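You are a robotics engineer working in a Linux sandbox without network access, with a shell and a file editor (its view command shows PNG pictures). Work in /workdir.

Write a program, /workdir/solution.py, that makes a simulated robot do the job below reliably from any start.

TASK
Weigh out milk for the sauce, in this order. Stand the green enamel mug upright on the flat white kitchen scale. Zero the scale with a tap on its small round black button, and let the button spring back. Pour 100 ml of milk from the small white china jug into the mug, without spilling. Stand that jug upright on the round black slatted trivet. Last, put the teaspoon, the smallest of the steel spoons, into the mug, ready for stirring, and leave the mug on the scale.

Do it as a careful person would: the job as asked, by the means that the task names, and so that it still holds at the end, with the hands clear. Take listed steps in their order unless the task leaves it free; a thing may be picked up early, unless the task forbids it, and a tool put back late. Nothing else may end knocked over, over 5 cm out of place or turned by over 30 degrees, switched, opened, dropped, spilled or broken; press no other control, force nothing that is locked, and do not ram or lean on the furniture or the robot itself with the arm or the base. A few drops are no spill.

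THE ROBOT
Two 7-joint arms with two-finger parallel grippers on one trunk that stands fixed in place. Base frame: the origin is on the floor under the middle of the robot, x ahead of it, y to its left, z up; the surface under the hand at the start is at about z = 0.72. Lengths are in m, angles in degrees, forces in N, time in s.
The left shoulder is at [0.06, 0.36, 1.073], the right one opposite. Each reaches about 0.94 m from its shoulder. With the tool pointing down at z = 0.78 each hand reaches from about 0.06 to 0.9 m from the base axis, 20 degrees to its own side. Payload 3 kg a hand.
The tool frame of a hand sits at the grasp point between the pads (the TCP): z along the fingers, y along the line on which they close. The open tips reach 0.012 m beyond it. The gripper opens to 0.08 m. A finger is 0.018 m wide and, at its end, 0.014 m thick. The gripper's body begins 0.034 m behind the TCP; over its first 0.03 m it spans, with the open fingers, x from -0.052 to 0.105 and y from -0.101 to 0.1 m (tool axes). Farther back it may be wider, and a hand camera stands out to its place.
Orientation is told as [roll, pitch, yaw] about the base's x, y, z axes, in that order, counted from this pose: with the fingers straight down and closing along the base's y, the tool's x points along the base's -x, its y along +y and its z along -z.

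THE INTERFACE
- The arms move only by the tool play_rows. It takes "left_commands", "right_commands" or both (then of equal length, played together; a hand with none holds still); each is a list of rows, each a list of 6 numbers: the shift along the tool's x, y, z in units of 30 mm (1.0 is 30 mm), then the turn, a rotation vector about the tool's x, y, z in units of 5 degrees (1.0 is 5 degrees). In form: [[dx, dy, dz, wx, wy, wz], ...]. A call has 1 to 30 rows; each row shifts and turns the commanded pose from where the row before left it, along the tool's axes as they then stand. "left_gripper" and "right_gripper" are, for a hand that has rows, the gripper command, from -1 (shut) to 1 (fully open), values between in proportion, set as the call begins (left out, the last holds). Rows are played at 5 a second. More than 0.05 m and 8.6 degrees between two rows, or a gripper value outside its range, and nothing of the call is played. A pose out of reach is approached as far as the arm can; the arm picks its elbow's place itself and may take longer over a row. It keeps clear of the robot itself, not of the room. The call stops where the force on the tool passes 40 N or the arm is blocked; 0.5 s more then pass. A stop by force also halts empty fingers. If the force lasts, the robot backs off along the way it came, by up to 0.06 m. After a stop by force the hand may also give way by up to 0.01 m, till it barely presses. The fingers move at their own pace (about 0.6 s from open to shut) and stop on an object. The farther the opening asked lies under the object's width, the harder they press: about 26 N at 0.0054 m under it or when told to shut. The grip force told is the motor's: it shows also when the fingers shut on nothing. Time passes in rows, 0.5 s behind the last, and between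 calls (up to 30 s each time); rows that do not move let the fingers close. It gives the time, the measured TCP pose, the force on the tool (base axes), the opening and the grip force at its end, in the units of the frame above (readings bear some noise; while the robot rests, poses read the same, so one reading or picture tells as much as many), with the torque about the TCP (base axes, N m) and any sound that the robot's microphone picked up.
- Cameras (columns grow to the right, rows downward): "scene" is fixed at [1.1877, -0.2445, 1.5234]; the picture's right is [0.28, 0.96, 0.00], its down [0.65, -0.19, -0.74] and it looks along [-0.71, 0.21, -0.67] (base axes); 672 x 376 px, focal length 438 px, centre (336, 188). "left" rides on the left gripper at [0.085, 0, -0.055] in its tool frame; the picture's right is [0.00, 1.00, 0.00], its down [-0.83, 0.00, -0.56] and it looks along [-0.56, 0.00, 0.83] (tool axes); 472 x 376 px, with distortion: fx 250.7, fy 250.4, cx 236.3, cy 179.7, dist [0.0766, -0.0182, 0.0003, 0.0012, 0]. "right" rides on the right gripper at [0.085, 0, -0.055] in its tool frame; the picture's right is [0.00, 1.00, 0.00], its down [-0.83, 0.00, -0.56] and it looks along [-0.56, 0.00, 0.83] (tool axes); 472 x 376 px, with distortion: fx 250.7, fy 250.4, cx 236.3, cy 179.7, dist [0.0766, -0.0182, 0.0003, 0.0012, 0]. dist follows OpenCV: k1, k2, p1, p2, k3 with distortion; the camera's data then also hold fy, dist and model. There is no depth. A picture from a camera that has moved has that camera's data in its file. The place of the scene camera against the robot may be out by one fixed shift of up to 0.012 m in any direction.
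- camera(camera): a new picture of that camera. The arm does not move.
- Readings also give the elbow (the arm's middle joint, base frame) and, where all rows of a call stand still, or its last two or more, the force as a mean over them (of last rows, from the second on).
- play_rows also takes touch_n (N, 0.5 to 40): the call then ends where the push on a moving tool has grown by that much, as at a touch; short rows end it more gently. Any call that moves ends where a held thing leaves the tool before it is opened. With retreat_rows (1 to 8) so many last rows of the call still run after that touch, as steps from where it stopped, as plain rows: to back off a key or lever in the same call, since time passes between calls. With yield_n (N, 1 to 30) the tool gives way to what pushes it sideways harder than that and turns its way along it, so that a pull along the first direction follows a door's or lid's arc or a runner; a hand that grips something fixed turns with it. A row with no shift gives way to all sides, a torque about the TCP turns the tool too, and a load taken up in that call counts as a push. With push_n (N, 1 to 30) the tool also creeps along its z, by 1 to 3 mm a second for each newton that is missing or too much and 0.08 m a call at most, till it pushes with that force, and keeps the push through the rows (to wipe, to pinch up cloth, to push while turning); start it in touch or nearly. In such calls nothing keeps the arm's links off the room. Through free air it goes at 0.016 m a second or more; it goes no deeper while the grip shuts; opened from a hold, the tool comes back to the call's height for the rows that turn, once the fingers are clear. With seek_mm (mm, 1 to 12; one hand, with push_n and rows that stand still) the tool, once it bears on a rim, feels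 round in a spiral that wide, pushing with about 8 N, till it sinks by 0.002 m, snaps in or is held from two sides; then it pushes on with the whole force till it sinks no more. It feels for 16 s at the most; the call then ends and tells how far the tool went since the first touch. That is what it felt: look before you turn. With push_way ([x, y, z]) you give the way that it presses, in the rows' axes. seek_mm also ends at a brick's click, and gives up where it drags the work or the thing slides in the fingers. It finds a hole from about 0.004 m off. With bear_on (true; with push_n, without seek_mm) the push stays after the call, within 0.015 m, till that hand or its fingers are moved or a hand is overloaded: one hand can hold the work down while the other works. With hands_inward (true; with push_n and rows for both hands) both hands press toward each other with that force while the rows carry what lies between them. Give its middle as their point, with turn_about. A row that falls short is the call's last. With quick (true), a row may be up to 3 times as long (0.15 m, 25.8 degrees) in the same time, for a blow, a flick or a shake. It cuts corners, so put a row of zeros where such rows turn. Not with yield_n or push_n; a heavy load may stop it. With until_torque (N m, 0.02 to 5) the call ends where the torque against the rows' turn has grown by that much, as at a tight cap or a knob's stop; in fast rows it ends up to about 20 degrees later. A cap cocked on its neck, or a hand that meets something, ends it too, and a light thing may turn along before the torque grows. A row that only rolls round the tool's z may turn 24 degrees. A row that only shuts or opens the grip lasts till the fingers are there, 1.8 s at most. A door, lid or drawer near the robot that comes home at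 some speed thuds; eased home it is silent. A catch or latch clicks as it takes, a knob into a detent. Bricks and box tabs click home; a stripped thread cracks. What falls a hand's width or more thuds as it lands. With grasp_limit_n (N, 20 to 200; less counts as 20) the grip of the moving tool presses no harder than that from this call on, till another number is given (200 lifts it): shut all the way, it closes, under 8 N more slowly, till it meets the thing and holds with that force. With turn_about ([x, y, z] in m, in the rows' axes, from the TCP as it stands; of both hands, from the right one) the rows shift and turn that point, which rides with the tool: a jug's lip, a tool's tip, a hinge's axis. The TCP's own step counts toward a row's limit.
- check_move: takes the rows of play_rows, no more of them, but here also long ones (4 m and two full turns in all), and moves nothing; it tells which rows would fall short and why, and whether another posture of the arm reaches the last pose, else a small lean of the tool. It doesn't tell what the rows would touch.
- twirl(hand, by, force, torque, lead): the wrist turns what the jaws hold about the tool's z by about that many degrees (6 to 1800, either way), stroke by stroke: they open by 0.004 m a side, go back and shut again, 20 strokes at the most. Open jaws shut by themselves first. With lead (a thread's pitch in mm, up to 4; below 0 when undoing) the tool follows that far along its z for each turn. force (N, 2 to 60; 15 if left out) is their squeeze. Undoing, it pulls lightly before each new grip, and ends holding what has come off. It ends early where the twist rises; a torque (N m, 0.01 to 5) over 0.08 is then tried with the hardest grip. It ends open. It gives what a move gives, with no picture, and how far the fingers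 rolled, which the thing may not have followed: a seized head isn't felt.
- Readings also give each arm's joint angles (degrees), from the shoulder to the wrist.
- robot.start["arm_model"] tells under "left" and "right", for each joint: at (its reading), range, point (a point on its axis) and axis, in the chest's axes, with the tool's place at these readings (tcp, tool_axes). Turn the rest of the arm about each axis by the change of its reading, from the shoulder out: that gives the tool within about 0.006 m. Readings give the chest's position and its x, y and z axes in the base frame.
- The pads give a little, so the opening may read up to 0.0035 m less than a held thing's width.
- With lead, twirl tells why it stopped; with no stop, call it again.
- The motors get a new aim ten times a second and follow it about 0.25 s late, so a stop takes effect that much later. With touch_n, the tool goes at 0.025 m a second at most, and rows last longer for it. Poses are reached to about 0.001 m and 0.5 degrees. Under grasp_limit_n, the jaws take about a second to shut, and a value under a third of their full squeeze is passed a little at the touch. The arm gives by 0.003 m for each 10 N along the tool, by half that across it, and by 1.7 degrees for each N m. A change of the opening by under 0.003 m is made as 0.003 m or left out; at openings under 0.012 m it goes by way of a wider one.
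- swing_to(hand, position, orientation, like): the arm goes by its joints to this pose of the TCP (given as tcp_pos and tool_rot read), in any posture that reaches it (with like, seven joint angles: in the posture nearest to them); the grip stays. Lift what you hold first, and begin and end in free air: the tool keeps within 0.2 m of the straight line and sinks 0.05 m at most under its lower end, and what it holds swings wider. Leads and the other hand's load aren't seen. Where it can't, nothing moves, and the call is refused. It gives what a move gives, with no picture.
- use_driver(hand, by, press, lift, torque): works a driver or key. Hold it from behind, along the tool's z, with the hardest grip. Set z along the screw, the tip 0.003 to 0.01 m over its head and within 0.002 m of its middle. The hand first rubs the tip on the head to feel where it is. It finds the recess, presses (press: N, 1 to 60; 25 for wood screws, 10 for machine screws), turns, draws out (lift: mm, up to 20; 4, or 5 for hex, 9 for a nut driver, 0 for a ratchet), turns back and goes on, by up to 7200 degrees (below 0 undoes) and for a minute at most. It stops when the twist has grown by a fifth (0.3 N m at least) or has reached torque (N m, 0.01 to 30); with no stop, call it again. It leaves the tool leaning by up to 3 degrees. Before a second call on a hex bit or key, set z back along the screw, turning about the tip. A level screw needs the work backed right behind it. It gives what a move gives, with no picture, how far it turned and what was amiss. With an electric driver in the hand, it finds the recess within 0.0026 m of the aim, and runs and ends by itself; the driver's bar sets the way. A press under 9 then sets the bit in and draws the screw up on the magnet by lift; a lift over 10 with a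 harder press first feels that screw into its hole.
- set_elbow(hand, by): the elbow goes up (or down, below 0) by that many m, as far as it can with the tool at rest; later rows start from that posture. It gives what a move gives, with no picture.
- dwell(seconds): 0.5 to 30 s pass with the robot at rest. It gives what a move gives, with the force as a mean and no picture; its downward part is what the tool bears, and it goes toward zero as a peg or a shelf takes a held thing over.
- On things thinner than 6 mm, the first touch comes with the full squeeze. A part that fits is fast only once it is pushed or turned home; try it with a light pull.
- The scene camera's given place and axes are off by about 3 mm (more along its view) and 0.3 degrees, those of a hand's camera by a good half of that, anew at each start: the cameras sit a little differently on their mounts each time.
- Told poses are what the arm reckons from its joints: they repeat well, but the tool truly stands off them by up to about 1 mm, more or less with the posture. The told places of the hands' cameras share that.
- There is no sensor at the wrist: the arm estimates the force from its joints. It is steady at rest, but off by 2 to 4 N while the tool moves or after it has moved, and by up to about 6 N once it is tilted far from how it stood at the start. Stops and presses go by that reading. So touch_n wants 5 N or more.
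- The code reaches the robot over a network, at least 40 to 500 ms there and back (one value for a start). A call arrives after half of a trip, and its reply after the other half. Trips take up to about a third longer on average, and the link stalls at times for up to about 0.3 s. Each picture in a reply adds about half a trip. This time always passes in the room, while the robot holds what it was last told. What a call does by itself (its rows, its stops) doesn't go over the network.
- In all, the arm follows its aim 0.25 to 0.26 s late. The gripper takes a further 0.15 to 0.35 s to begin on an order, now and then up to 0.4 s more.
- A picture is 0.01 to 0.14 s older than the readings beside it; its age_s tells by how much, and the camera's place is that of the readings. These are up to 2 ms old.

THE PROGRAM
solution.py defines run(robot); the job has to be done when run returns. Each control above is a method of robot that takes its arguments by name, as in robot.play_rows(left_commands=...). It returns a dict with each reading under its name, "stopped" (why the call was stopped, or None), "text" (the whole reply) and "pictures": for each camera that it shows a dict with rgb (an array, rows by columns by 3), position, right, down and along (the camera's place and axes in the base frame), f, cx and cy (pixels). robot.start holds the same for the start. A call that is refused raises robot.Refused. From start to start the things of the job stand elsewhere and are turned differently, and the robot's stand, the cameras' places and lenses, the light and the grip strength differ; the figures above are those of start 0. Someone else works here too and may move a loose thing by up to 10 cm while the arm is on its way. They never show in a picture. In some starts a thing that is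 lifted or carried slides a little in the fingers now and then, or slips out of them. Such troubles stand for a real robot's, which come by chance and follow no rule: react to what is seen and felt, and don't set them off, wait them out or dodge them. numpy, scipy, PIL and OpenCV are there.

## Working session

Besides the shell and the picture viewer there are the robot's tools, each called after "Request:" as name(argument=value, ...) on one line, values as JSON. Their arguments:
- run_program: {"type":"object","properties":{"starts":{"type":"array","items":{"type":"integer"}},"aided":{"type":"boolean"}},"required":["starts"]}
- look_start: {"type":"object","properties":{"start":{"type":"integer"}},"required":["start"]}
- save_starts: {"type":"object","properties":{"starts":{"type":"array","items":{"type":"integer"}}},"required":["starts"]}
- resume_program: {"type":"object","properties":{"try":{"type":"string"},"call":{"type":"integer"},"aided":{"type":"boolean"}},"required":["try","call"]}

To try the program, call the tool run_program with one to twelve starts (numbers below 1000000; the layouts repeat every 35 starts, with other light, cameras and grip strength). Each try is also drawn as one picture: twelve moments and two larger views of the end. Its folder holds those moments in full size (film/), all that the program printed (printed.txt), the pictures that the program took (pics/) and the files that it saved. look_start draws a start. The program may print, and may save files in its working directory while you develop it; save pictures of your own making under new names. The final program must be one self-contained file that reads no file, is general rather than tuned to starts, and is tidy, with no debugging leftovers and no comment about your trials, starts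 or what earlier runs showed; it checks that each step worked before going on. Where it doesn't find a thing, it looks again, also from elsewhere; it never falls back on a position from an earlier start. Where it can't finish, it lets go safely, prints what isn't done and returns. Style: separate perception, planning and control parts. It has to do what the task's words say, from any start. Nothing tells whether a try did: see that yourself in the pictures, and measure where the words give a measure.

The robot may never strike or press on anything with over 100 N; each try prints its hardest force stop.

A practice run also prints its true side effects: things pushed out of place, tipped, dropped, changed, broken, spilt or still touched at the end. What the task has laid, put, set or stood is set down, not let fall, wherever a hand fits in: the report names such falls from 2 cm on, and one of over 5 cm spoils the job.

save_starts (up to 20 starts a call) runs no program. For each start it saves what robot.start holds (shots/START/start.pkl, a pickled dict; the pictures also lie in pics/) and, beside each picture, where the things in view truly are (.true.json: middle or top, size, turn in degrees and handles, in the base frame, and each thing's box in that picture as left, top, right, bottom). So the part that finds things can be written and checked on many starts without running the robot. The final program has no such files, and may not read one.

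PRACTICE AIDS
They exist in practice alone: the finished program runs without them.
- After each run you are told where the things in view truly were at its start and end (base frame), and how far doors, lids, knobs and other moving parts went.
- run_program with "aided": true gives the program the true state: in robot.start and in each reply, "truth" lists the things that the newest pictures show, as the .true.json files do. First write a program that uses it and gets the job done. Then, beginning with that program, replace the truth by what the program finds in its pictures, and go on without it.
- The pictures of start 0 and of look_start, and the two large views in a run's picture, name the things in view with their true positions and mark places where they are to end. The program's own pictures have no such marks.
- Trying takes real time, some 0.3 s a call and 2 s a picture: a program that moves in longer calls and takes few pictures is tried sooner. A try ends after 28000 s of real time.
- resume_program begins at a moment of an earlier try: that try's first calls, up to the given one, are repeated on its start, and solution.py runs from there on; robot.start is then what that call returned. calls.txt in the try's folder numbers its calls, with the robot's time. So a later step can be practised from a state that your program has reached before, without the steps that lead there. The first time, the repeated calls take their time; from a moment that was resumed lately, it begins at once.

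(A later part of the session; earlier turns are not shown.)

```bash
cd /workdir; cat src/d3_job.py
```

```text
class Job:
    """The steps of the job, each checked before the next begins."""

    ATTEMPTS = 8
    ENOUGH = MILK_GRAMS - 3
    GRAMS_PER_DEGREE = 5.5  # the most that a degree of tilt lets out
    RUN_ON = 2.0  # s for which milk goes on running at a steady tilt
    CUT_OFF = 0.8  # s from a picture till tilting back has stopped the flow

    def __init__(self, robot):
        self.worker, self.display = Worker(robot), Display()
        self.rig, self.planner, self.scene = self.worker.rig, self.worker.planner, self.worker.scene
        self.things = self.scene.things
        self.tap_force = 7.0
        self.milk = 0
        self.blind_posts = []  # places from which the display could not be read
        self.spoon_given = False
        self.steps = {"stand the mug on the scale": self.stand_mug, "zero the scale": self.zero_scale,
                      "pour 100 ml of milk": self.pour_milk, "stand the jug on the trivet": self.stand_jug,
                      "put the teaspoon into the mug": self.put_spoon, "see that all is in place": self.check_all}

    def do(self):
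        self.worker.calibrate()
        for name, step in list(self.steps.items()):
            self._persist(step)
            del self.steps[name]
            print("Done:", name)

    def _persist(self, step):
        for _ in range(self.ATTEMPTS):
            try:
                self.worker.find_missing()
                return step()
            except Setback as setback:
                print(f"Trying again: {setback}.")
        raise Unfinished("it went wrong too often")

    def clear_hands(self):
        """Set down whatever is still held and take both hands away."""
        for _ in range(3):
            with suppress(Setback, Unfinished):
                self.worker.free_hands()
        if self.worker.load:
            side, _, grip, *_ = self.worker.load
            self.rig.move(side, at_height(self.rig.aims[side], TABLE), speed=0.025, touch_n=8)
            self.worker.release(None, grip.opening)
        for side in SIDES:
            self.worker.park(side)

    def _weigh(self):
        """Read the scale aslant, clear of the ceiling's glare, and see that the mug is where it was."""
        for view in self.worker.views_of(to_world(self.things["scale"], [-0.02, 0, 0.03]), slant=40):
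            self.worker.confirm("scale", view)
            self.worker.confirm("mug", view)
            self.scene.carver.add(view, self.things)
            grams = self.display.read(view, self.things["scale"])
            if grams is not None:
                return grams
        raise Setback("the scale's display cannot be read")

    def _weigh_mug(self, distance=0.018, angle=35):
        """Stand the mug on the scale, unless it is that near its place there, and read the scale."""
        goals = mug_goals(self.things["scale"], self.planner.shoulders)
        if self.worker.load or not any(near(self.things["mug"], goal.poses[-1], distance, angle) for goal in goals):
            self.worker.stand_on("scale", "mug", goals)
        return self._weigh()

    def stand_mug(self):
        if self._weigh_mug() < 20:
            raise Setback("the scale does not bear the mug")

    def zero_scale(self):
        self._weigh_mug()
        relief, planned = self.scene.relief(), self.things["scale"]
        plan = self.worker.enter(sorted((plan for side in SIDES for plan in self.planner.tap(side, planned, relief)),
                                        key=lambda plan: plan.cost))
        side, touch = plan.side, compose(invert(planned), plan.path[-1])
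        self.rig.move(side, raised(plan.path[-1], HOVER), opening=0)
        view = self.worker.view(side)
        self.worker.confirm("scale", view)
        self.worker.recheck("mug", [view])
        if self.rig.move(side, raised(compose(self.things["scale"], touch), 0.007), speed=0.025, touch_n=8):
            self.rig.tap(side, 0.018, self.tap_force)
        self.rig.move(side, raised(self.rig.aims[side], HOVER - 0.01), speed=0.1)
        if abs(self._weigh()) > 1:
            self.tap_force = min(self.tap_force + 4, 24)
            raise Setback("the scale does not show zero")

    def pour_milk(self):
        def goals(side, hold):
            arm = self.planner.arms[side]
            far = arm.stretch(make_pose(self.things["trivet"][:3] + 0.15 * UP)) > Planner.MAX_STRETCH
            return [goal._replace(cost=goal.cost + 3 * far) for goal in pour_goals(self.things["mug"], hold, arm.shoulder)]

        def posts(pour):
            return [plan for plan in self.planner.watch(pour, self.things["scale"], self.things["mug"])
                    if all(np.linalg.norm(plan.path[-1][:3] - blind[:3]) > 0.04 for blind in self.blind_posts)]

        self.worker.free_hands()
        self.milk = self._weigh_mug()
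        if self.milk < self.ENOUGH:
            pour = self.worker.bring("jug", goals, suits=lambda plan: self.worker.holds_well() and posts(plan))
            while self.milk < self.ENOUGH:
                post = self.worker.enter(posts(pour))
                try:
                    self.rig.move(post.side, *post.path[1:], speed=0.12, opening=FULL_OPENING)
                    if not self._pour_watched(pour.choice.poses[0], post.side):
                        self.blind_posts.append(post.path[-1])
                finally:
                    self.rig.move(post.side, *post.path[1::-1], speed=0.12)
                    self.worker.park(post.side)

    def _pour_watched(self, ready, observer):
        """Pour till the scale shows enough, and right the jug; tell whether the scale could be read."""
        if not self._read_milk(observer):
            return False
        tilt = POUR_TILTS[0]
        try:
            while self.milk < self.ENOUGH:
                for tilt in self._tilts(observer, tilt):
                    self._tilt_jug(ready[5], tilt, 12)
                    if not self.worker.holds_well():
                        raise Setback("the jug has slid in the fingers")
                tilt = max(tilt - 10, POUR_TILTS[0])
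                self._tilt_jug(ready[5], tilt, 30)
                self.rig.wait(1.5)
                if not self._read_milk(observer):
                    return False
            return True
        finally:
            if self.worker.load:
                self._tilt_jug(ready[5], POUR_TILTS[0], 30)
                self.worker.move_load(compose(ready, self.worker.load.hold), spin=20)

    def _tilts(self, observer, tilt):
        """The tilts to go through, in steps that shrink as the scale nears the mark."""
        readings = [(self.rig.time(), self.milk)]
        while tilt <= MAX_TILT:
            yield tilt
            if not (self._read_milk(observer) or self._read_milk(observer)):
                return
            readings.append((self.rig.time(), self.milk))
            seconds, grams = np.subtract(readings[-1], readings[-2])
            rate = max(0.0, grams / seconds)
            if self.milk + rate * self.CUT_OFF >= MILK_GRAMS - 1.5:
                return
            step = 0.7 * (MILK_GRAMS - self.milk - rate * self.RUN_ON) / self.GRAMS_PER_DEGREE
            tilt += np.clip(step, 0.5 if rate == 0 else 0, 3)
        raise Unfinished("the jug has run dry")

    def _tilt_jug(self, yaw, tilt, spin):
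        side, _, _, hold, *_ = self.worker.load
        now = compose(self.rig.aims[side], invert(hold))[4]
        tilts = [step for step in POUR_TILTS if min(now, tilt) + 3 < step < max(now, tilt) - 3][::1 if tilt > now else -1]
        path = [compose(pour_pose(self.things["mug"], yaw, step, hold), hold) for step in tilts + [tilt]]
        self.worker.move_load(*path, speed=0.06, spin=spin)

    def _read_milk(self, observer):
        """See that the mug is in place and update the weight of the milk; tell whether it was legible."""
        view = self.worker.view(observer)
        if self.scene.in_place("mug", view) is False:
            self.scene.missing.append("mug")
            raise Setback("the mug is not under the jug")
        grams = self.display.read(view, self.things["scale"])
        if grams is None or not -3 <= grams - self.milk <= 35:
            return False
        self.milk = grams
        return True

    def stand_jug(self):
        trivet = self.things["trivet"]
        if self.worker.load or flat_distance(self.things["jug"], trivet) > TRIVET_RADIUS - 0.04:
            self.worker.stand_on("trivet", "jug", trivet_goals(trivet))

    def put_spoon(self):
        self.worker.free_hands()
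        self._weigh_mug(0.07, 180)
        if not self.spoon_given:
            plan = self.worker.bring("spoon", lambda side, hold: spoon_goals(self.things["mug"], hold))
            self.worker.recheck("mug", self.worker.both_views(plan.side))
            rest = plan.choice.poses[-1]
            self.rig.move(plan.side, compose(rest, self.worker.load.hold), speed=0.025, touch_n=6)
            if self.rig.pose(plan.side)[2] > compose(rest, self.worker.load.hold)[2] + 0.035:
                self.worker.move_load(compose(plan.choice.poses[0], self.worker.load.hold))
                raise Setback("the spoon did not go into the mug")
            self.worker.release(rest, SPOON_RELEASE)
            self.spoon_given = True
        if self._weigh() < self.milk + 5:
            self.spoon_given = False
            self.scene.missing.append("spoon")
            raise Setback("the scale does not bear the spoon")

    def check_all(self):
        self.worker.free_hands()
        self.stand_jug()
        for view in self.worker.views_of(self.things["jug"][:3] + 0.05 * UP):
            self.worker.recheck("trivet", [view])
            return self.worker.confirm("jug", view)
        raise Setback("the jug cannot be seen")


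def run(robot):
    job = Job(robot)
    try:
        job.do()
    except (Unfinished, robot.Refused) as reason:
        print(f"Stopped: {reason}. Not done: {'; '.join(job.steps)}.")
    finally:
        job.clear_hands()
```

```bash
cd /workdir; cat src/b1_see.py
```

```text
# ======================================================================================
# Perception
# ======================================================================================

class View:
    """A picture from a hand's camera, with the geometry to look up points of the room in it."""

    def __init__(self, picture, hand, opening, camera_offset=(0, 0, 0)):
        self.origin = picture["position"] + axes(hand) @ camera_offset
        self.axes = np.array([picture[name] for name in ("right", "down", "along")], float)
        self.focal = np.array([picture["f"], picture.get("fy", picture["f"])], float)
        self.centre = np.array([picture["cx"], picture["cy"]], float) - 0.5
        self.lens = [float(k) for k in picture.get("dist", np.zeros(5))]
        self.rgb = np.asarray(picture["rgb"], np.float32)
        red, green, blue = np.moveaxis(np.log(cv2.GaussianBlur(self.rgb, (0, 0), 0.6) + 6), 2, 0)
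        shown = np.ones(red.shape, np.float32)
        for side, piece in product((1, -1), FINGER_PIECES):
            corners = self.project(to_world(hand, (piece + [0, opening / 2, 0]) * [1, side, 1]))
            cv2.fillConvexPoly(shown, cv2.convexHull(corners.round().astype(np.int32)), 0)
        # Coolness, greenness and lightness; their differences do not depend on the light's colour.
        self.tones = np.dstack([blue - red, green - (red + blue) / 2, (red + green + blue) / 3,
                                cv2.erode(shown, np.ones((5, 5)))])
        self.wood = self._find_wood()

    def _find_wood(self):
        """Mask of the bare table top, which is the warmest of the tones that cover much of it."""
        tones = self.sample(self.tones, Relief.places[60:150:2, 40:260:2] + TABLE * UP).reshape(-1, 4)
        tones = tones if tones[:, 3].sum() > 600 else self.tones[::4, ::4].reshape(-1, 4)
        tones = tones[tones[:, 3] > 0.999]
        typical = np.median(tones[np.abs(tones[:, 0] - np.percentile(tones[:, 0], 30)) < 0.07], axis=0)
        cool, green, light, _ = np.moveaxis(cv2.GaussianBlur(self.tones, (0, 0), 0.7) - typical, 2, 0)
        return ((cool > -0.24) & (cool < 0.14) & (np.abs(green) < 0.07) & (light > -0.9)).astype(np.float32)

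    def project(self, points):
        local = ((points - self.origin) @ self.axes.T).astype(np.float32)
        x, y = np.moveaxis(np.clip(local[..., :2] / np.maximum(local[..., 2:], 1e-3), -1.3, 1.3), -1, 0)
        k1, k2, p1, p2, k3 = self.lens
        rr = x * x + y * y
        gain = 1 + rr * (k1 + rr * (k2 + rr * k3)) + 2 * (p1 * y + p2 * x)
        return (np.stack([x * gain + p2 * rr, y * gain + p1 * rr], -1) * self.focal + self.centre).astype(np.float32)

    def sample(self, image, points):
        """The image's values at a two-dimensional array of points; zero outside the picture."""
        return cv2.remap(image, self.project(points), None, cv2.INTER_LINEAR)

    def silhouette(self, things, balls=()):
        """Mask of the pixels that the things and the balls (centre, radius) cover, with a margin."""
        shapes = [to_world(pose, outline.pieces) for kind, pose in things.items() for outline in OUTLINES[kind]]
        shapes += [[centre + radius * BALL] for centre, radius in balls if (centre - self.origin) @ self.axes[2] > radius]
        mask = np.zeros(self.wood.shape, np.uint8)
        for shape in shapes:
            for piece in self.project(np.array(shape)):
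                cv2.fillConvexPoly(mask, cv2.convexHull(piece.round().astype(np.int32)), 1)
        return cv2.dilate(mask, np.ones((9, 9))) > 0

    def hide(self, things, balls=()):
        """Leave what the things and the balls cover out of all further look-ups."""
        self.tones[self.silhouette(things, balls), 3] = 0

    def verdicts(self, things):
        """For each pixel: -1 for bare table, 1 for clutter, 0 for the fingers and the known things."""
        other = ndimage.binary_opening(self.wood < 0.5, np.ones((2, 2)))
        other |= ndimage.binary_fill_holes(ndimage.binary_closing(other, iterations=2))
        return (np.where(other, ~self.silhouette(things), -1) * (self.tones[..., 3] > 0.5)).astype(np.float32)

    def pixel_size(self, point):
        return np.linalg.norm(point[:3] - self.origin) / self.focal[0]

    def outline(self, pieces, spacing):
        """Points on the outline of a union of convex pieces, and the outward directions there."""
        local = (pieces - self.origin) @ self.axes.T
        depth = np.maximum(local[..., 2], 0.01)
        flat = np.clip(local[..., :2] / depth[..., None], -3, 3)
        low, high = np.clip([flat.min((0, 1)), flat.max((0, 1))], -1.1, 1.1)
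        zoom = 400 / max((high - low).max(), 0.01)
        canvas = np.zeros((408, 408), np.uint8)
        for piece in ((flat - low) * zoom + 4) * 16:
            cv2.fillConvexPoly(canvas, cv2.convexHull(piece.astype(np.int32)), 1, shift=4)
        step = max(2, int(spacing / depth.mean() * zoom))
        found = [np.zeros((0, 4))]
        for chain in cv2.findContours(canvas, cv2.RETR_LIST, cv2.CHAIN_APPROX_NONE)[0]:
            chain = chain[:, 0]
            along = (np.roll(chain, -4, 0) - np.roll(chain, 4, 0))[::step]
            if len(chain) > 30:
                found.append(np.c_[(chain[::step] - 4) / zoom + low, -along[:, 1], along[:, 0]])
        found = np.vstack(found)
        nearest = cKDTree(flat.reshape(-1, 2)).query(found[:, :2])[1]
        points = np.c_[found[:, :2], np.ones(len(found))] * depth.reshape(-1, 1)[nearest]
        outward = found[:, 2:] / np.maximum(np.linalg.norm(found[:, 2:], axis=1, keepdims=True), 1e-6)
        return points @ self.axes + self.origin, outward @ self.axes[:2]


def rings(count, *sections):
    return np.vstack([ring(radius, z, count) for radius, z in sections])


def joined(sections):
    """Convex pieces that link each section of a shape to the next."""
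    return np.array([np.vstack(pair) for pair in zip(sections, sections[1:])])


def strap(curve, half_width, half_thickness):
    """Pieces of a handle that follows a curve in the x-z plane."""
    curve = np.array(curve)
    knots = np.arange(len(curve))
    path = CubicSpline(knots, curve)(np.linspace(0, knots[-1], 2 * len(curve)))
    blob = np.array([(x, y, z) for x, z in half_thickness * ring(1, 0, 12)[:, :2] for y in (-half_width, half_width, 0)])
    return joined([blob + [x, 0, z] for x, z in path])


def slab(half, corner, low, high):
    arcs = ring(1, 0, 36) @ axes(make_pose((0, 0, 0), yaw=5)).T
    rim = corner * arcs + np.sign(arcs) * [half[0] - corner, half[1] - corner, 0]
    rim = np.vstack([np.linspace(a, b, 6, endpoint=False) for a, b in zip(rim, np.roll(rim, -1, 0))])
    return joined([rim + low * UP, rim + high * UP])


def hoop(radius, z, thickness):
    section = thickness * ring(1, 0, 12)[:, [0, 2, 1]] + [radius, 0, z]
    return joined([to_world(make_pose((0, 0, 0), yaw=yaw), section) for yaw in range(0, 361, 10)])


BALL = np.vstack([ring(np.sqrt(1 - z * z), z, 10) for z in (-0.9, -0.5, 0, 0.5, 0.9)])
OPEN_PAD = np.array(list(product((-0.0062, 0.0082), (0.0395, 0.0501), (-0.0118, 0.0047))))
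FINGER_PIECES = [np.array(list(product((-0.009, 0.009), (0, 0.015), (-0.011, 0.012)))),
                 np.array([(x, y, z) for x in (-0.012, 0.012)
                           for y, z in ((0, 0.008), (0.017, 0), (0.031, 0.035), (0.033, 0.07), (0.003, 0.07))])]

# How tones rise from outside an outline to inside it: weights of coolness, greenness, lightness.
PALE, DARK, GREEN, ENAMEL, STEEL, SHADED, GLASS = np.array(
    [(4, 0, 1.5), (1, 0, -4), (1, 7, -0.8), (3, -10, 1.5), (6, 0, 0), (0, 0, -6), (5, 10, -4)], float)

# An outline is that of some convex pieces, with the tone step across it, how deep inside that tone
# is probed, and its share of the score. A beacon has pairs of points in and around a thing that
# serve from any side; tried on a grid of some spacing, it places the thing's anchor within the slack.
Outline = namedtuple("Outline", "pieces tone depth share")
Beacon = namedtuple("Beacon", "inside outside tone spacing slack")
OUTLINES = {
    "mug": [Outline(np.vstack([joined([ring(MUG_WALL - 0.003, 0), ring(MUG_WALL, 0.006), ring(MUG_WALL, 0.04),
                                       ring(MUG_WALL, MUG_HEIGHT - 0.004), ring(MUG_RIM + 0.001, MUG_HEIGHT - 0.001)]),
                               strap(MUG_HANDLE, 0.006, 0.0012)]), GREEN, 0.003, 0.45),
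            Outline(hoop(MUG_RIM, MUG_HEIGHT - 0.0007, 0.0014), DARK, 0.0014, 0.25),
            Outline(ring(MUG_RIM - 0.0014, MUG_HEIGHT)[None], ENAMEL, 0.008, 0.3)],
    "jug": [Outline(np.vstack([joined([jug_ring(radius, z) for radius, z in JUG_PROFILE]),
                               strap(JUG_HANDLE, 0.006, 0.0045)]), PALE, 0.004, 0.85),
            Outline(jug_ring(JUG_PROFILE[-1][0] - 0.003, 0.1)[None], SHADED, 0.002, 0.15)],
    "spoon": [Outline(joined([ring(1, 0, 8)[:, [2, 0, 1]] * [0, half, 0.001] + [x, 0, z] for x, half, z in part]),
                      STEEL, 0.002, 0.5) for part in (SPOON_PROFILE[:6], SPOON_PROFILE[5:])],
    "scale": [Outline(slab(SCALE_HALF, SCALE_CORNER, 0.004, SCALE_HEIGHT), PALE, 0.012, 0.76),
              Outline((SCALE_BUTTON + ring(0.009, -0.0005))[None], DARK, 0.002, 0.12),
              Outline(SCALE_DISPLAY + slab(DISPLAY_HALF, 0.001, 0, 0), GLASS, 0.002, 0.12)],
    "trivet": [Outline(joined([ring(TRIVET_RADIUS, z, 72) for z in (TRIVET_HEIGHT - 0.006, TRIVET_HEIGHT)]),
                       DARK, 0.006, 1.0)],
    "pads": [Outline(np.array([OPEN_PAD, OPEN_PAD * [1, -1, 1]]), SHADED / 2, 0.003, 1.0)],
}
BEACONS = {
    "mug": [Beacon(rings(12, (0.037, 0.008), (0.04, 0.04), (0.04, 0.065), (0.043, 0.079)),
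                   rings(12, (0.062, 0.0), (0.062, 0.04), (0.062, 0.085), (0.03, 0.08)),
                   np.array([1.5, 7.0, -1.5]), 0.008, 0.02),
            Beacon(rings(12, (0.043, 0.079), (0.043, 0.079)), rings(12, (0.037, 0.08), (0.049, 0.08)),
                   SHADED / 2, 0.003, 0.004)],
    "jug": [Beacon(rings(10, (0.026, 0.02), (0.026, 0.05), (0.026, 0.09)),
                   rings(10, (0.056, 0.0), (0.056, 0.05), (0.056, 0.11)), PALE, 0.008, 0.018)],
    "spoon": [Beacon(rings(12, (0.005, 0.01), (0.009, 0.01)), ring(0.029, 0.005, 24), STEEL, 0.005, 0.01)],
    "scale": [Beacon(rings(12, (0.04, 0.018), (0.072, 0.018)), ring(0.135, 0.0, 24), PALE, 0.008, 0.036)],
    "trivet": [Beacon(ring(0.084, 0.016, 24), ring(0.105, 0.0, 24), DARK, 0.008, 0.015)],
}
ANCHORS = {kind: np.array([0.046 * (kind == "spoon"), 0, 0]) for kind in BEACONS}
Sighting = namedtuple("Sighting", "score pose")
UNSEEN = Sighting(0.0, np.zeros(6))


def best_of(sightings):
    return max(sightings, key=lambda sighting: sighting.score)


def contrast(view, inside, outside, weights):
    """For each row of point pairs: summed agreement with the expected tone steps, and pairs seen."""
    inner, outer = view.sample(view.tones, inside), view.sample(view.tones, outside)
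    seen = np.minimum(inner[..., 3], outer[..., 3]) > 0.999
    return (np.tanh((inner - outer)[..., :3] @ weights) * seen).sum(-1), seen.sum(-1)


def outline_votes(kind, views, pose, reach, frame, shifts):
    """For each outline: its share, and for each shift its agreement and the part seen, in whole outlines."""
    turns = axes(frame) @ axes(shifts) @ axes(frame).T
    pivots = to_world(frame, shifts[:, :3])[:, None]
    for pieces, weights, depth, share in OUTLINES[kind]:
        votes, most = np.zeros((2, len(shifts))), 1
        for view in views:
            points, outward = view.outline(to_world(pose, pieces), max(0.002, reach / 2, 2.5 * view.pixel_size(pose)))
            if len(points):
                width = max(reach, 1.2 * view.pixel_size(pose))
                pair = [(points + by * outward - frame[:3]) @ turns.transpose(0, 2, 1) + pivots
                        for by in (-min(width, depth), width)]
                votes += contrast(view, *pair, weights)
                most = max(most, len(points))
        yield share, *votes / most


def outline_scores(kind, views, pose, reach, frame=None, shifts=np.zeros((1, 6))):
    """How well the thing's outlines lie on edges, for each shift of its pose within the frame.

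    An outline is marked down if much of it is out of view.
    """
    votes = outline_votes(kind, views, pose, reach, pose if frame is None else frame, shifts)
    return sum(share * agreement / np.maximum(seen, 0.65) for share, agreement, seen in votes)


def glimpse(kind, view, pose):
    """Scores of just the part of a thing that is in view, at its pose and elsewhere, and that part's size."""
    shifts = level_shifts(0.09, 61)
    here = np.hypot(*shifts.T[:2]) < 0.012
    votes = outline_votes(kind, [view], pose, 0.002 if kind == "mug" else 0.004, pose, shifts)
    agreement, seen = sum(share * np.array(pair) for share, *pair in votes)
    part = seen[here].mean()
    scores = agreement / np.maximum(seen, max(part, 0.1))
    return scores[here].max(), scores[~here].max(), part


def fit(kind, views, pose, frame=None, free=(0, 1, 5), span=(0.012, 12.0), rounds=4):
    """Slide and turn a pose, along the free coordinates of a frame, till its outlines fit best."""
    free = free[:2] if kind == "trivet" else free
    grid = np.array(list(product(np.linspace(-1, 1, 7), repeat=len(free))))
    shifts = np.zeros((len(grid), 6))
    shifts[:, free] = grid * np.repeat(span, 3)[list(free)]
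    for stage in range(rounds):
        pivot = pose if frame is None else frame
        scaled = shifts / 2.2 ** stage
        scores = outline_scores(kind, views, pose, max(0.0012, span[0] / 2.5 / 2 ** stage), pivot, scaled)
        weights = np.exp((scores - scores.max()) / 0.01)
        pose = compose(compose(pivot, weights @ scaled / weights.sum()), compose(invert(pivot), pose))
    return Sighting(outline_scores(kind, views, pose, 0.002)[0], pose)


def likely_places(kind, beacon, views, foot, centre, half):
    """The places within a box at which a beacon answers, the likeliest first."""
    xs, ys = (c + np.arange(-h, h, beacon.spacing) for c, h in zip(centre, half))
    places = np.array(list(product(xs, ys, [foot])))
    agreement, seen = np.zeros((2, len(places)))
    for view, part in product(views, np.array_split(np.arange(len(places)), len(places) // 8000 + 1)):
        outside = places[part, None] + beacon.outside
        more, pairs = contrast(view, places[part, None] + beacon.inside, outside, beacon.tone)
        agreement[part] += more * (view.sample(view.wood, outside).mean(1) ** 2 if kind == "spoon" else 1)
        seen[part] += pairs
    scores = (agreement / (seen + 0.3 * len(beacon.inside))).reshape(len(xs), len(ys))
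    peaks = np.flatnonzero((scores == ndimage.maximum_filter(scores, 7)) & (scores > 0.1))
    return places[peaks[np.argsort(-scores.flat[peaks])]]


def level_shifts(half, count):
    return np.pad(list(product(np.linspace(-half, half, count), repeat=2)), ((0, 0), (0, 4)))


def best_turns(kind, views, place, slack, count):
    """The best rough poses of a thing with its anchor near a place, each turned another way."""
    shifts = level_shifts(slack, 5)
    poses = [make_pose(place - ANCHORS[kind][0] * heading(yaw), yaw=yaw)
             for yaw in np.arange(0.0, 360, {"trivet": 360, "spoon": 8}.get(kind, 12))]
    table = np.array([outline_scores(kind, views, pose, slack / 2, pose, shifts) for pose in poses])
    scores = table.max(1)
    scores[scores < ndimage.maximum_filter1d(scores, 5, mode="wrap")] = -1
    return [compose(poses[i], shifts[table[i].argmax()]) for i in np.argsort(-scores)[:count]]


def vetted(kind, views, sighting):
    """Mark down look-alikes.

    Such are a teaspoon whose steel goes on past an end, a trivet without bare table around it,
    and a scale that turns its display away from the robot.
    """
    doubts = [0.3 * (abs(wrap(sighting.pose[5])) > 120) for _ in views if kind == "scale"]
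    if kind == "spoon":
        inside, *sides = (to_world(sighting.pose, [[(end * x, y, 0.005) for x in (0.078, 0.084, 0.09)] for end in (-1, 1)])
                          for y in (0, -0.025, 0.025))
        doubts = [np.min([contrast(view, inside, side, STEEL)[0] for side in sides], 0).max() / 3 for view in views]
    if kind == "trivet":
        around = to_world(sighting.pose, ring(TRIVET_RADIUS + 0.015, 0.01)[None])
        doubts = [(view.sample(view.tones, around)[..., 3] * (1 - view.sample(view.wood, around))).mean() for view in views]
    return sighting._replace(score=sighting.score * (1 - 0.5 * max(0, sum(doubts)) / max(1, len(views))))


def refit(kind, view, pose):
    """The fit of a thing at about its place, turned as before unless another way fits clearly better."""
    kept = best_of(vetted(kind, [view], fit(kind, [view], pose, span=span)) for span in ((0.012, 12.0), (0.003, 3.0)))
    turn = best_turns(kind, [view], to_world(kept.pose, ANCHORS[kind]), 0.004, 1)[0]
    turned = vetted(kind, [view], fit(kind, [view], turn, span=(0.004, 9.0)))
    return turned if turned.score > kept.score + 0.04 else kept


def corroborated(kind, views, sighting):
    """Score a sighting by the two views that show it best, allowing each camera a small error of its own."""
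    scores = sorted(vetted(kind, [view], fit(kind, [view], sighting.pose, span=(0.003, 2.0), rounds=2)).score
                    for view in views)
    return sighting._replace(score=np.mean(scores[-2:]))


def search(kind, views, foot=TABLE, centre=(0.58, 0.0), half=(0.42, 0.66), count=8):
    """The best fit of a thing that stands within a box, turned any way."""
    rough, sightings = [], [UNSEEN]
    for beacon in BEACONS[kind]:
        for place in likely_places(kind, beacon, views, foot, centre, half)[:count // len(BEACONS[kind])]:
            showing = [view for view in views if view.sample(view.tones, place + ring(0.03, 0.02, 6)[None])[..., 3].any()]
            pose = best_turns(kind, showing, place, beacon.slack, 1)[0]
            sighting = fit(kind, showing, pose, span=(0.6 * beacon.slack, 9.0), rounds=3)
            rough.append((vetted(kind, showing, sighting), showing))
    for sighting, showing in sorted(rough, key=lambda pair: -pair[0].score)[:3]:
        turns = best_turns(kind, showing, to_world(sighting.pose, ANCHORS[kind]), 0.004, 2)
        sighting = best_of(vetted(kind, showing, fit(kind, showing, pose, span=(0.005, 9.0))) for pose in turns)
        sightings.append(corroborated(kind, views, sighting))
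    return best_of(sightings)


def camera_offset(picture, hand, elsewhere):
    """How far, in the hand's frame, a camera sits from its told place, going by the open finger pads.

    A second picture, taken elsewhere, makes up for dark things behind the dark pads.
    """
    view = View(dict(picture, rgb=np.maximum(picture["rgb"], elsewhere["rgb"])), hand, FULL_OPENING)
    view.tones[..., 3] = 1
    pads = fit("pads", [view], hand, free=(0, 1, 2), rounds=5)
    return -to_world(invert(hand), pads.pose[:3]) * (pads.score > 0.5)


def fit_hold(kind, view, hand, hold, margin):
    """The hand's pose in the frame of the thing it holds, which may have slid or swung between the pads.

    A change counts only if it betters the score by the margin. The jug may also have sagged till
    it hangs by its rim, which lets it swing any way.
    """
    def shifted(sag=0.0, swing=0.0):
        return compose(compose(hand, make_pose(-sag * UP, pitch=swing)), invert(hold))

    along_pads, across_pads = (0, 2, 4), (1, 3, 5)
    best = best_of([Sighting(outline_scores(kind, [view], shifted(), 0.002)[0] + margin, shifted())]
                   + [fit(kind, [view], shifted(swing=swing), hand, along_pads, (0.009, 12.0), 5) for swing in (0, -16, 16)])
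    if kind == "jug" and best.score < 0.7:
        sagged = Sighting(0.0, shifted(sag=0.016))
        for free in (across_pads, along_pads) * 2:
            sagged = fit(kind, [view], sagged.pose, hand, free, (0.006, 9.0))
        best = sagged if sagged.score > best.score + 0.1 else best
    return Sighting(best.score, compose(invert(best.pose), hand))
```

```bash
cd /workdir; cat src/b2_relief.py src/b4_scene.py src/d1_rig.py; cat dev/wrap.py dev/x_drop.py
```

```text
class Relief:
    """Heights of what stands on the table, and where its top is bare."""

    CELL = 0.005
    CORNER = np.array([0.1, -0.8])
    SHAPE = (200, 320)
    CLEARANCE = 0.02  # under what is carried
    ROUTE_LEGS = 10
    places = np.dstack([*(np.indices(SHAPE) * CELL + CORNER[:, None, None]), np.zeros(SHAPE)])

    def __init__(self, heights, clear):
        self.heights, self.clear = heights, clear

    @classmethod
    def cells(cls, points):
        index = np.round((np.asarray(points)[..., :2] - cls.CORNER) / cls.CELL).astype(int)
        return tuple(np.moveaxis(np.clip(index, 0, np.array(cls.SHAPE) - 1), -1, 0))

    def with_things(self, things):
        """A copy that also holds the given things, with sloping margins around everything."""
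        heights, clear = self.heights.copy(), self.clear.copy()
        for kind, pose in sorted(things.items(), key=lambda item: item[1][2]):
            local = (self.places - pose[:3] * [1, 1, 0]) @ axes(make_pose((0, 0, 0), yaw=pose[5]))
            for x, radius, top in FOOTPRINTS[kind]:
                inside = np.hypot(local[..., 0] - x, local[..., 1]) < radius
                heights[inside], clear[inside] = pose[2] + top, False
        offsets = np.hypot(*(np.indices((9, 9)) - 4)) * self.CELL
        return Relief(ndimage.grey_dilation(heights, structure=-4 * np.maximum(0, offsets - 0.003)), clear)

    def gap(self, points):
        """Least height of the points over what is under them."""
        return (points[:, 2] - self.heights[self.cells(points)]).min()

    @cache
    def floor(self, kind):
        """The height at which a thing, turned any way, can be carried over each cell."""
        tops = np.maximum(self.heights, TABLE + 0.03 * ~ndimage.binary_closing(self.clear, iterations=2))
        spans = [(2 * round(radius / self.CELL) + 1, height) for radius, height in UNDERSIDES[kind]]
        return self.CLEARANCE + np.max([cv2.dilate(tops, cv2.getStructuringElement(cv2.MORPH_ELLIPSE, (span, span)))
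                                        - height for span, height in spans], 0)

    @cache
    def routes(self, kind, start, end):
        """Costs and waypoints of the straight way, and of a bent one if that stays lower and over bare table."""
        shares, way = np.linspace(0, 1, 4 * self.ROUTE_LEGS + 1)[:, None], np.subtract(end, start)
        routes = []
        for bend in (0, -0.12, 0.12, -0.25, 0.25, -0.4, 0.4):
            line = start + shares * way + bend * np.sin(np.pi * shares) * np.cross(UP, way)
            line[:, 2] = ndimage.maximum_filter1d(self.floor(kind)[self.cells(line)], 9)
            cost = 20 * (line[:, 2].mean() - TABLE) + 1 - self.clear[self.cells(line)].mean() + abs(bend)
            routes.append((cost, line[::4]))
        return [routes[i] for i in {0, np.argmin([cost for cost, _ in routes])}]

    def free_spots(self, radius):
        """Places on a coarse grid with bare table all around."""
        room = ndimage.distance_transform_edt(ndimage.binary_closing(self.clear)) * self.CELL
        return self.places[::8, ::8][room[::8, ::8] > radius] + TABLE * UP


class Carver:
    """Builds the relief of the clutter: the space through which no view sees bare table."""

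    LEVELS = TABLE + np.arange(0.0, 0.091, 0.01)

    def __init__(self, views, things):
        ground = Relief.places + TABLE * UP
        shown = sum(view.sample(view.tones, ground)[..., 3] > 0.999 for view in views)
        bare = sum(view.sample(view.wood * view.tones[..., 3], ground) > 0.5 for view in views)
        broad = ndimage.binary_opening(bare > 0.74 * shown, iterations=5)
        parts = ndimage.label(broad)[0]
        largest = np.argwhere(parts == np.bincount(parts[broad], minlength=1).argmax())
        hull = cv2.convexHull(largest[:, ::-1].astype(np.int32))
        self.top = cv2.fillConvexPoly(np.zeros(Relief.SHAPE, np.uint8), hull, 1) > 0
        self.inland = ndimage.binary_erosion(np.maximum.accumulate(self.top), iterations=8, border_value=1)
        self.free, self.filled = np.zeros((2, len(self.LEVELS), *Relief.SHAPE))
        for view in views:
            self.add(view, things)

    def add(self, view, things):
        verdicts = view.verdicts(things)
        for free, filled, z in zip(self.free, self.filled, self.LEVELS):
            points = Relief.places + z * UP
            behind = view.origin + (points - view.origin) * (view.origin[2] - TABLE) / max(view.origin[2] - z, 0.01)
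            votes = view.sample(verdicts, points)
            free += votes < -0.9
            filled += (votes > 0.1) & self.inland[Relief.cells(behind)]

    def relief(self):
        solid = (self.filled > 1 + 3 * self.free) & self.inland
        heights = np.where(solid, self.LEVELS[:, None, None] + 0.01, TABLE).max(0)
        heights = ndimage.grey_opening(heights, 3)
        return Relief(heights, self.top & (self.filled[0] <= 1.5 * self.free[0]) & (heights <= TABLE))


class Scene:
    """What is known about the things of the job and the clutter around them."""

    # Least scores at which a fit is believed where the thing is expected, at which it is believed
    # anywhere else, and at which no better one is sought.
    LIKELY = {"mug": 0.36, "jug": 0.45, "spoon": 0.5, "scale": 0.5, "trivet": 0.5}
    CLEAR = {"mug": 0.45, "jug": 0.55, "spoon": 0.58, "scale": 0.6, "trivet": 0.62}
    SURE = {"mug": 0.5, "jug": 0.7, "spoon": 0.72, "scale": 0.7, "trivet": 0.65}
    GLIMPSED = {"mug": 0.2, "scale": 0.42, "trivet": 0.38}  # the same for a part that shows where it should
    HELD = {"mug": 0.36, "jug": 0.38, "spoon": 0.8}  # the same for a new hold of a thing in the fingers
    BASES = {"scale": SCALE_HEIGHT, "trivet": TRIVET_HEIGHT}

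    def __init__(self):
        self.things = {}
        self.missing = ["scale", "trivet", "mug", "jug", "spoon"]
        self.carver = None

    def find_missing(self, views, bars):
        """Search the whole table for the missing things."""
        for kind in list(self.missing):
            self._adopt(kind, self._search(kind, views), bars[kind])
        if not self.missing and self.carver is None:
            self.carver = Carver(views, self.things)

    def track(self, kind, view):
        """Find a thing again at or near its last place; if the view does not show it, it is missing."""
        last = self.things[kind]
        sighting = refit(kind, view, last)
        if sighting.score < self.SURE[kind]:
            nearby = self._search(kind, [view], centre=last[:2], half=(0.16, 0.16), count=4)
            sighting = nearby if nearby.score > sighting.score + 0.04 else sighting
        bars = self.LIKELY if flat_distance(sighting.pose, last) < 0.02 else self.CLEAR
        return self._adopt(kind, sighting, bars[kind])

    def in_place(self, kind, view):
        """Whether a thing is still at its place, going by the part in view; None if that is too small."""
        here, elsewhere, part = glimpse(kind, view, self.things[kind])
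        return bool(here > max(self.GLIMPSED[kind], elsewhere - 0.04)) if part > 0.15 else None

    def carries(self, base, pose):
        """Whether something at this pose stands on the scale or the trivet."""
        return any(flat_distance(pose, to_world(self.things[base], [x, 0, 0])) < radius - 0.01
                   for x, radius, _ in FOOTPRINTS[base])

    def relief(self, without=None):
        return self.carver.relief().with_things({kind: pose for kind, pose in self.things.items() if kind != without})

    def _search(self, kind, views, **box):
        """The best fit of a thing on the bare table within a box, or on the scale or the trivet."""
        sightings = [search(kind, views, **box)]
        for base, height in self.BASES.items():
            if kind in SOLIDS and base in self.things:
                on_base = search(kind, views, TABLE + height, self.things[base][:2], (0.09, 0.09), 4)
                sightings = [sighting for sighting in sightings if not self.carries(base, sighting.pose)]
                sightings.append(on_base if self.carries(base, on_base.pose) else UNSEEN)
        return best_of(sightings)

    def _adopt(self, kind, sighting, bar):
        self.missing = [other for other in self.missing if other != kind]
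        if sighting.score >= bar:
            self.things[kind] = sighting.pose
        else:
            self.missing.append(kind)
        return sighting.score >= bar


# ======================================================================================
# Control
# ======================================================================================

class Rig:
    """The robot's controls in terms of hand poses."""

    ROW_TIME = 0.2
    MAX_ROWS = 30

    def __init__(self, robot):
        self.robot = robot
        self.readings = dict(robot.start)
        self.aims = {side: self.pose(side) for side in SIDES}

    def pose(self, side):
        return np.r_[self.readings[f"{side}_tcp_pos"], self.readings[f"{side}_tool_rot"]]

    def joints(self, side):
        return np.radians(self.readings[f"{side}_joint angles"])

    def width(self, side):
        return self.readings[f"{side}_gripper_width"]

    def time(self):
        return self.readings["t"]

    def _call(self, control, **arguments):
        reply = getattr(self.robot, control)(**arguments)
        self.readings.update(reply)
        return reply

    def picture(self, side):
        return self._call("camera", camera=side)["pictures"][side]

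    def wait(self, seconds):
        self._call("dwell", seconds=seconds)

    def swing(self, side, pose, joints):
        """Go by the joints to a pose in the given posture; tell whether the hand got there."""
        try:
            self._call("swing_to", hand=side, position=pose[:3].tolist(), orientation=wrap(pose[3:]).tolist(),
                       like=np.degrees(joints).tolist())
        except self.robot.Refused:
            return False
        self.aims[side] = self.pose(side)
        return np.linalg.norm(self.aims[side][:3] - pose[:3]) < 0.01

    def set_opening(self, side, opening):
        self._call("play_rows", **{f"{side}_commands": [[0.0] * 6] * 4, f"{side}_gripper": self._order(opening)})
        return self.width(side)

    def move(self, side, *poses, speed=0.2, spin=40.0, opening=None, flowing=False, **guards):
        """Go through the poses, easing into and out of each leg unless flowing; tell whether it ran to its end."""
        if opening is not None:
            guards[f"{side}_gripper"] = self._order(opening)
        path = unwrapped([self.aims[side], *poses])
        calls = [[]]
        for stretch in [path] if flowing else zip(path, path[1:]):
            for leg in self._legs(stretch, speed, spin):
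                if len(calls[-1]) + len(leg) > self.MAX_ROWS:
                    calls.append([])
                calls[-1] += leg
        return all(self._play(side, steps, guards) for steps in calls)

    def tap(self, side, depth, force):
        """Go down slowly till the push has grown by the force, and back off in the same call."""
        sinks = [*np.arange(0.001, depth, 0.001), depth - 0.008, depth - 0.016]
        self._play(side, [raised(self.aims[side], -sink) for sink in sinks], {"touch_n": force, "retreat_rows": 2})

    def _legs(self, path, speed, spin):
        change = np.diff(path, axis=0)
        times = np.maximum(np.linalg.norm(change[:, :3], axis=1) / speed, np.abs(change[:, 3:]).sum(1) / spin) + 1e-6
        pose_at = interp1d(np.r_[0, np.cumsum(times)] / times.sum(), path, axis=0, fill_value="extrapolate")
        rows = times.sum() / self.ROW_TIME
        parts = max(1, int(np.ceil(rows / (self.MAX_ROWS - 3))))
        count = int(np.ceil(rows / parts)) + (2 if rows > 1.5 else 1)
        pace = np.minimum(np.minimum(np.arange(count), np.arange(count)[::-1]) + 1, 3)
        shares = np.cumsum(pace) / pace.sum()
        return [list(pose_at((part + shares) / parts)) for part in range(parts)]

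    def _play(self, side, steps, guards):
        rows = []
        for before, after in zip([self.aims[side]] + steps, steps):
            tool = axes(before) @ TOOL_AXES
            turn = Rotation.from_matrix(tool.T @ axes(after) @ TOOL_AXES).as_rotvec(degrees=True)
            rows.append(np.r_[(after[:3] - before[:3]) @ tool / 0.03, turn / 5].tolist())
        stopped = self._call("play_rows", **{f"{side}_commands": rows}, **guards)["stopped"]
        reached = self.pose(side)
        miss, skew = np.linalg.norm(reached[:3] - steps[-1][:3]), angle_between(reached, steps[-1])
        self.aims[side] = reached if stopped or miss > 0.0035 or skew > 1.5 else steps[-1]
        return not stopped and miss < 0.008 and skew < 4

    @staticmethod
    def _order(opening):
        return float(np.clip(2 * opening / FULL_OPENING - 1, -1, 1))


# ---------------------------------------------------------------- development logging
import pickle, time as _time, traceback, builtins
np.set_printoptions(precision=4, suppress=True, linewidth=250)
MAXCALLS = 520
Job.ATTEMPTS = 5
_LOG, _META, _S = [], [], {"n": 0, "truth": {}, "t": 0, "tag": ""}


def log(*a):
    _LOG.append(f"[{_S['n']:3d} {_S['t']:6.1f}] " + " ".join(str(x) for x in a))


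def print(*a):
    log("PRINT", *a)
    if not str(a[0]).startswith("Done"):
        builtins.print(f"[{_S['n']}]", *a)


def _true(kind):
    t = _S["truth"].get(TRUE_NAMES[kind])
    if t is None:
        return None
    try:
        return true_jug(t) if kind == "jug" and t.get("tilt", 0) > 0.5 and "handles" in t else true_pose(_S["truth"], kind)
    except Exception:
        return None


def _err(kind, pose):
    t = _true(kind)
    if t is None or pose is None:
        return "notruth"
    return f"err {((pose[:3] - t[:3]) * 1000).round(1)} {wrap(pose[3:] - t[3:]).round(1)} tilt {_S['truth'][TRUE_NAMES[kind]].get('tilt')}"


_call0 = Rig._call
def _call(self, control, **k):
    _S["n"] += 1
    if _S["n"] == MAXCALLS:
        raise Unfinished("DEV call cap")
    try:
        r = _call0(self, control, **k)
    except Exception as e:
        log(control, "REFUSED", str(e)[:300])
        raise
    _S["t"] = self.readings["t"]
    side = k.get("hand") or k.get("camera") or ("left" if "left_commands" in k else "right")
    if control == "camera":
        _S["truth"] = {}
        for t in r.get("truth") or []:
            if "centre" in t or t["name"] not in _S["truth"]:
                _S["truth"][t["name"]] = t
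        _META.append({"n": _S["n"], "side": side, "pic": {a: b for a, b in r["pictures"][side].items() if a != "rgb"},
                      "pose": self.pose(side), "width": self.width(side), "truth": _S["truth"],
                      "poses": {s: self.pose(s) for s in SIDES}, "joints": {s: self.joints(s) for s in SIDES},
                      "things": dict(_S["job"].things) if "job" in _S else {}, "load": _S["job"].worker.load and tuple(map(lambda x: tuple(x) if isinstance(x, Grip) else x, _S["job"].worker.load))})
        log("camera", side)
    else:
        extra = {a: b for a, b in k.items() if "commands" not in a and a not in ("position", "orientation", "like", "hand")}
        log(control, side, len(k.get(side + "_commands", [])), extra, "->", self.pose(side).round(4).tolist(), "w", self.width(side), "g", self.readings[side + "_grasp_force"],
            "F", self.readings[side + "_force"], "q", np.degrees(self.joints(side)).round().astype(int).tolist(),
            ("STOP " + str(r["stopped"])[:150]) if r["stopped"] else "", *[f"{a}={r[a]}" for a in r if "sound" in a and r[a]])
    return r
Rig._call = _call

_move0 = Rig.move
def _move(self, side, *poses, **k):
    ok = _move0(self, side, *poses, **k)
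    if not ok:
        log("  move short", (self.pose(side) - poses[-1]).round(4))
    return ok
Rig.move = _move

_adopt0 = Scene._adopt
def _adopt(self, kind, s, bar):
    log("  SEE", kind, round(float(s.score), 2), None if s.pose is None else s.pose.round(4), _err(kind, s.pose))
    return _adopt0(self, kind, s, bar)
Scene._adopt = _adopt

_hold0 = fit_hold
def fit_hold(kind, view, hand, hold, margin):
    s = _hold0(kind, view, hand, hold, margin)
    log("  HOLD", kind, round(float(s.score), 2), s.pose.round(4), _err(kind, compose(hand, invert(s.pose))))
    return s

_inpl0 = Scene.in_place
def _inpl(self, kind, view):
    r = _inpl0(self, kind, view)
    log("  INPLACE", kind, r, np.round(glimpse(kind, view, self.things[kind]), 2), _err(kind, self.things[kind]))
    return r
Scene.in_place = _inpl

_read0 = Display.read
def _read(self, view, scale):
    g = _read0(self, view, scale)
    log("  READ", g)
    return g
Display.read = _read

_enter0 = Worker.enter
def _enter(self, plans):
    p = _enter0(self, plans)
    log("  PLAN", p.side, round(p.cost, 1), "of", len(plans), p.choice.hand.round(3) if isinstance(p.choice, Grip) else "", np.degrees(p.joints[0]).round())
    return p
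Worker.enter = _enter

_init0 = Job.__init__
def _init(self, robot):
    _S["job"] = self
    _init0(self, robot)
Job.__init__ = _init

_run0 = run
def run(robot):
    t0 = _time.process_time()
    try:
        _run0(robot)
    except Exception:
        builtins.print(traceback.format_exc()[-1500:]); log(traceback.format_exc())
    finally:
        builtins.print("left:", list(_S["job"].steps), "milk", _S["job"].milk, "t", _S["t"], "calls", _S["n"], "cpu", round(_time.process_time() - t0))
        open("log.txt", "w").write("\n".join(_LOG) + "\n")
        pickle.dump(_META, open("meta.pkl", "wb"))


# ---- test of the recovery: let the spoon go on the last part of its way
Job.ENOUGH = -10
_initx = Job.__init__
def _initx2(self, robot):
    _initx(self, robot)
    for k in ("zero the scale", "stand the jug on the trivet", "see that all is in place"):
        del self.steps[k]
    _S["drops"] = 0
    _S["rng"] = np.random.default_rng(int(abs(robot.start["left_tcp_pos"][0] * 1e4) + robot.start["pictures"]["left"]["f"] * 100))
Job.__init__ = _initx2
Job.ATTEMPTS = 7
_ml = Worker.move_load
def _move_load(self, *poses, **k):
    if self.load.kind == "spoon" and len(poses) > 5 and _S["drops"] < 3 and abs(compose(poses[-1], invert(self.load.hold))[4]) > 40:
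        _S["drops"] += 1
        n = int(_S["rng"].choice([6, 7, 8, 9, 10]))
        self.rig.move(self.load.side, *poses[:n], speed=0.08, spin=35, flowing=True)
        self.rig.set_opening(self.load.side, 0.016); self.rig.wait(1.0); self.rig.set_opening(self.load.side, 0)
        r = self.rig._call("camera", camera=self.load.side)
        print("drop at", n, compose(poses[n - 1], invert(self.load.hold)).round(3), [(t["centre"], t["yaw"], t["tilt"]) for t in r["truth"] if t["name"] == "teaspoon"])
        poses = poses[n - 1:]
    return _ml(self, *poses, **k)
Worker.move_load = _move_load
Worker.STATIONS = Worker.STATIONS[:3]
```

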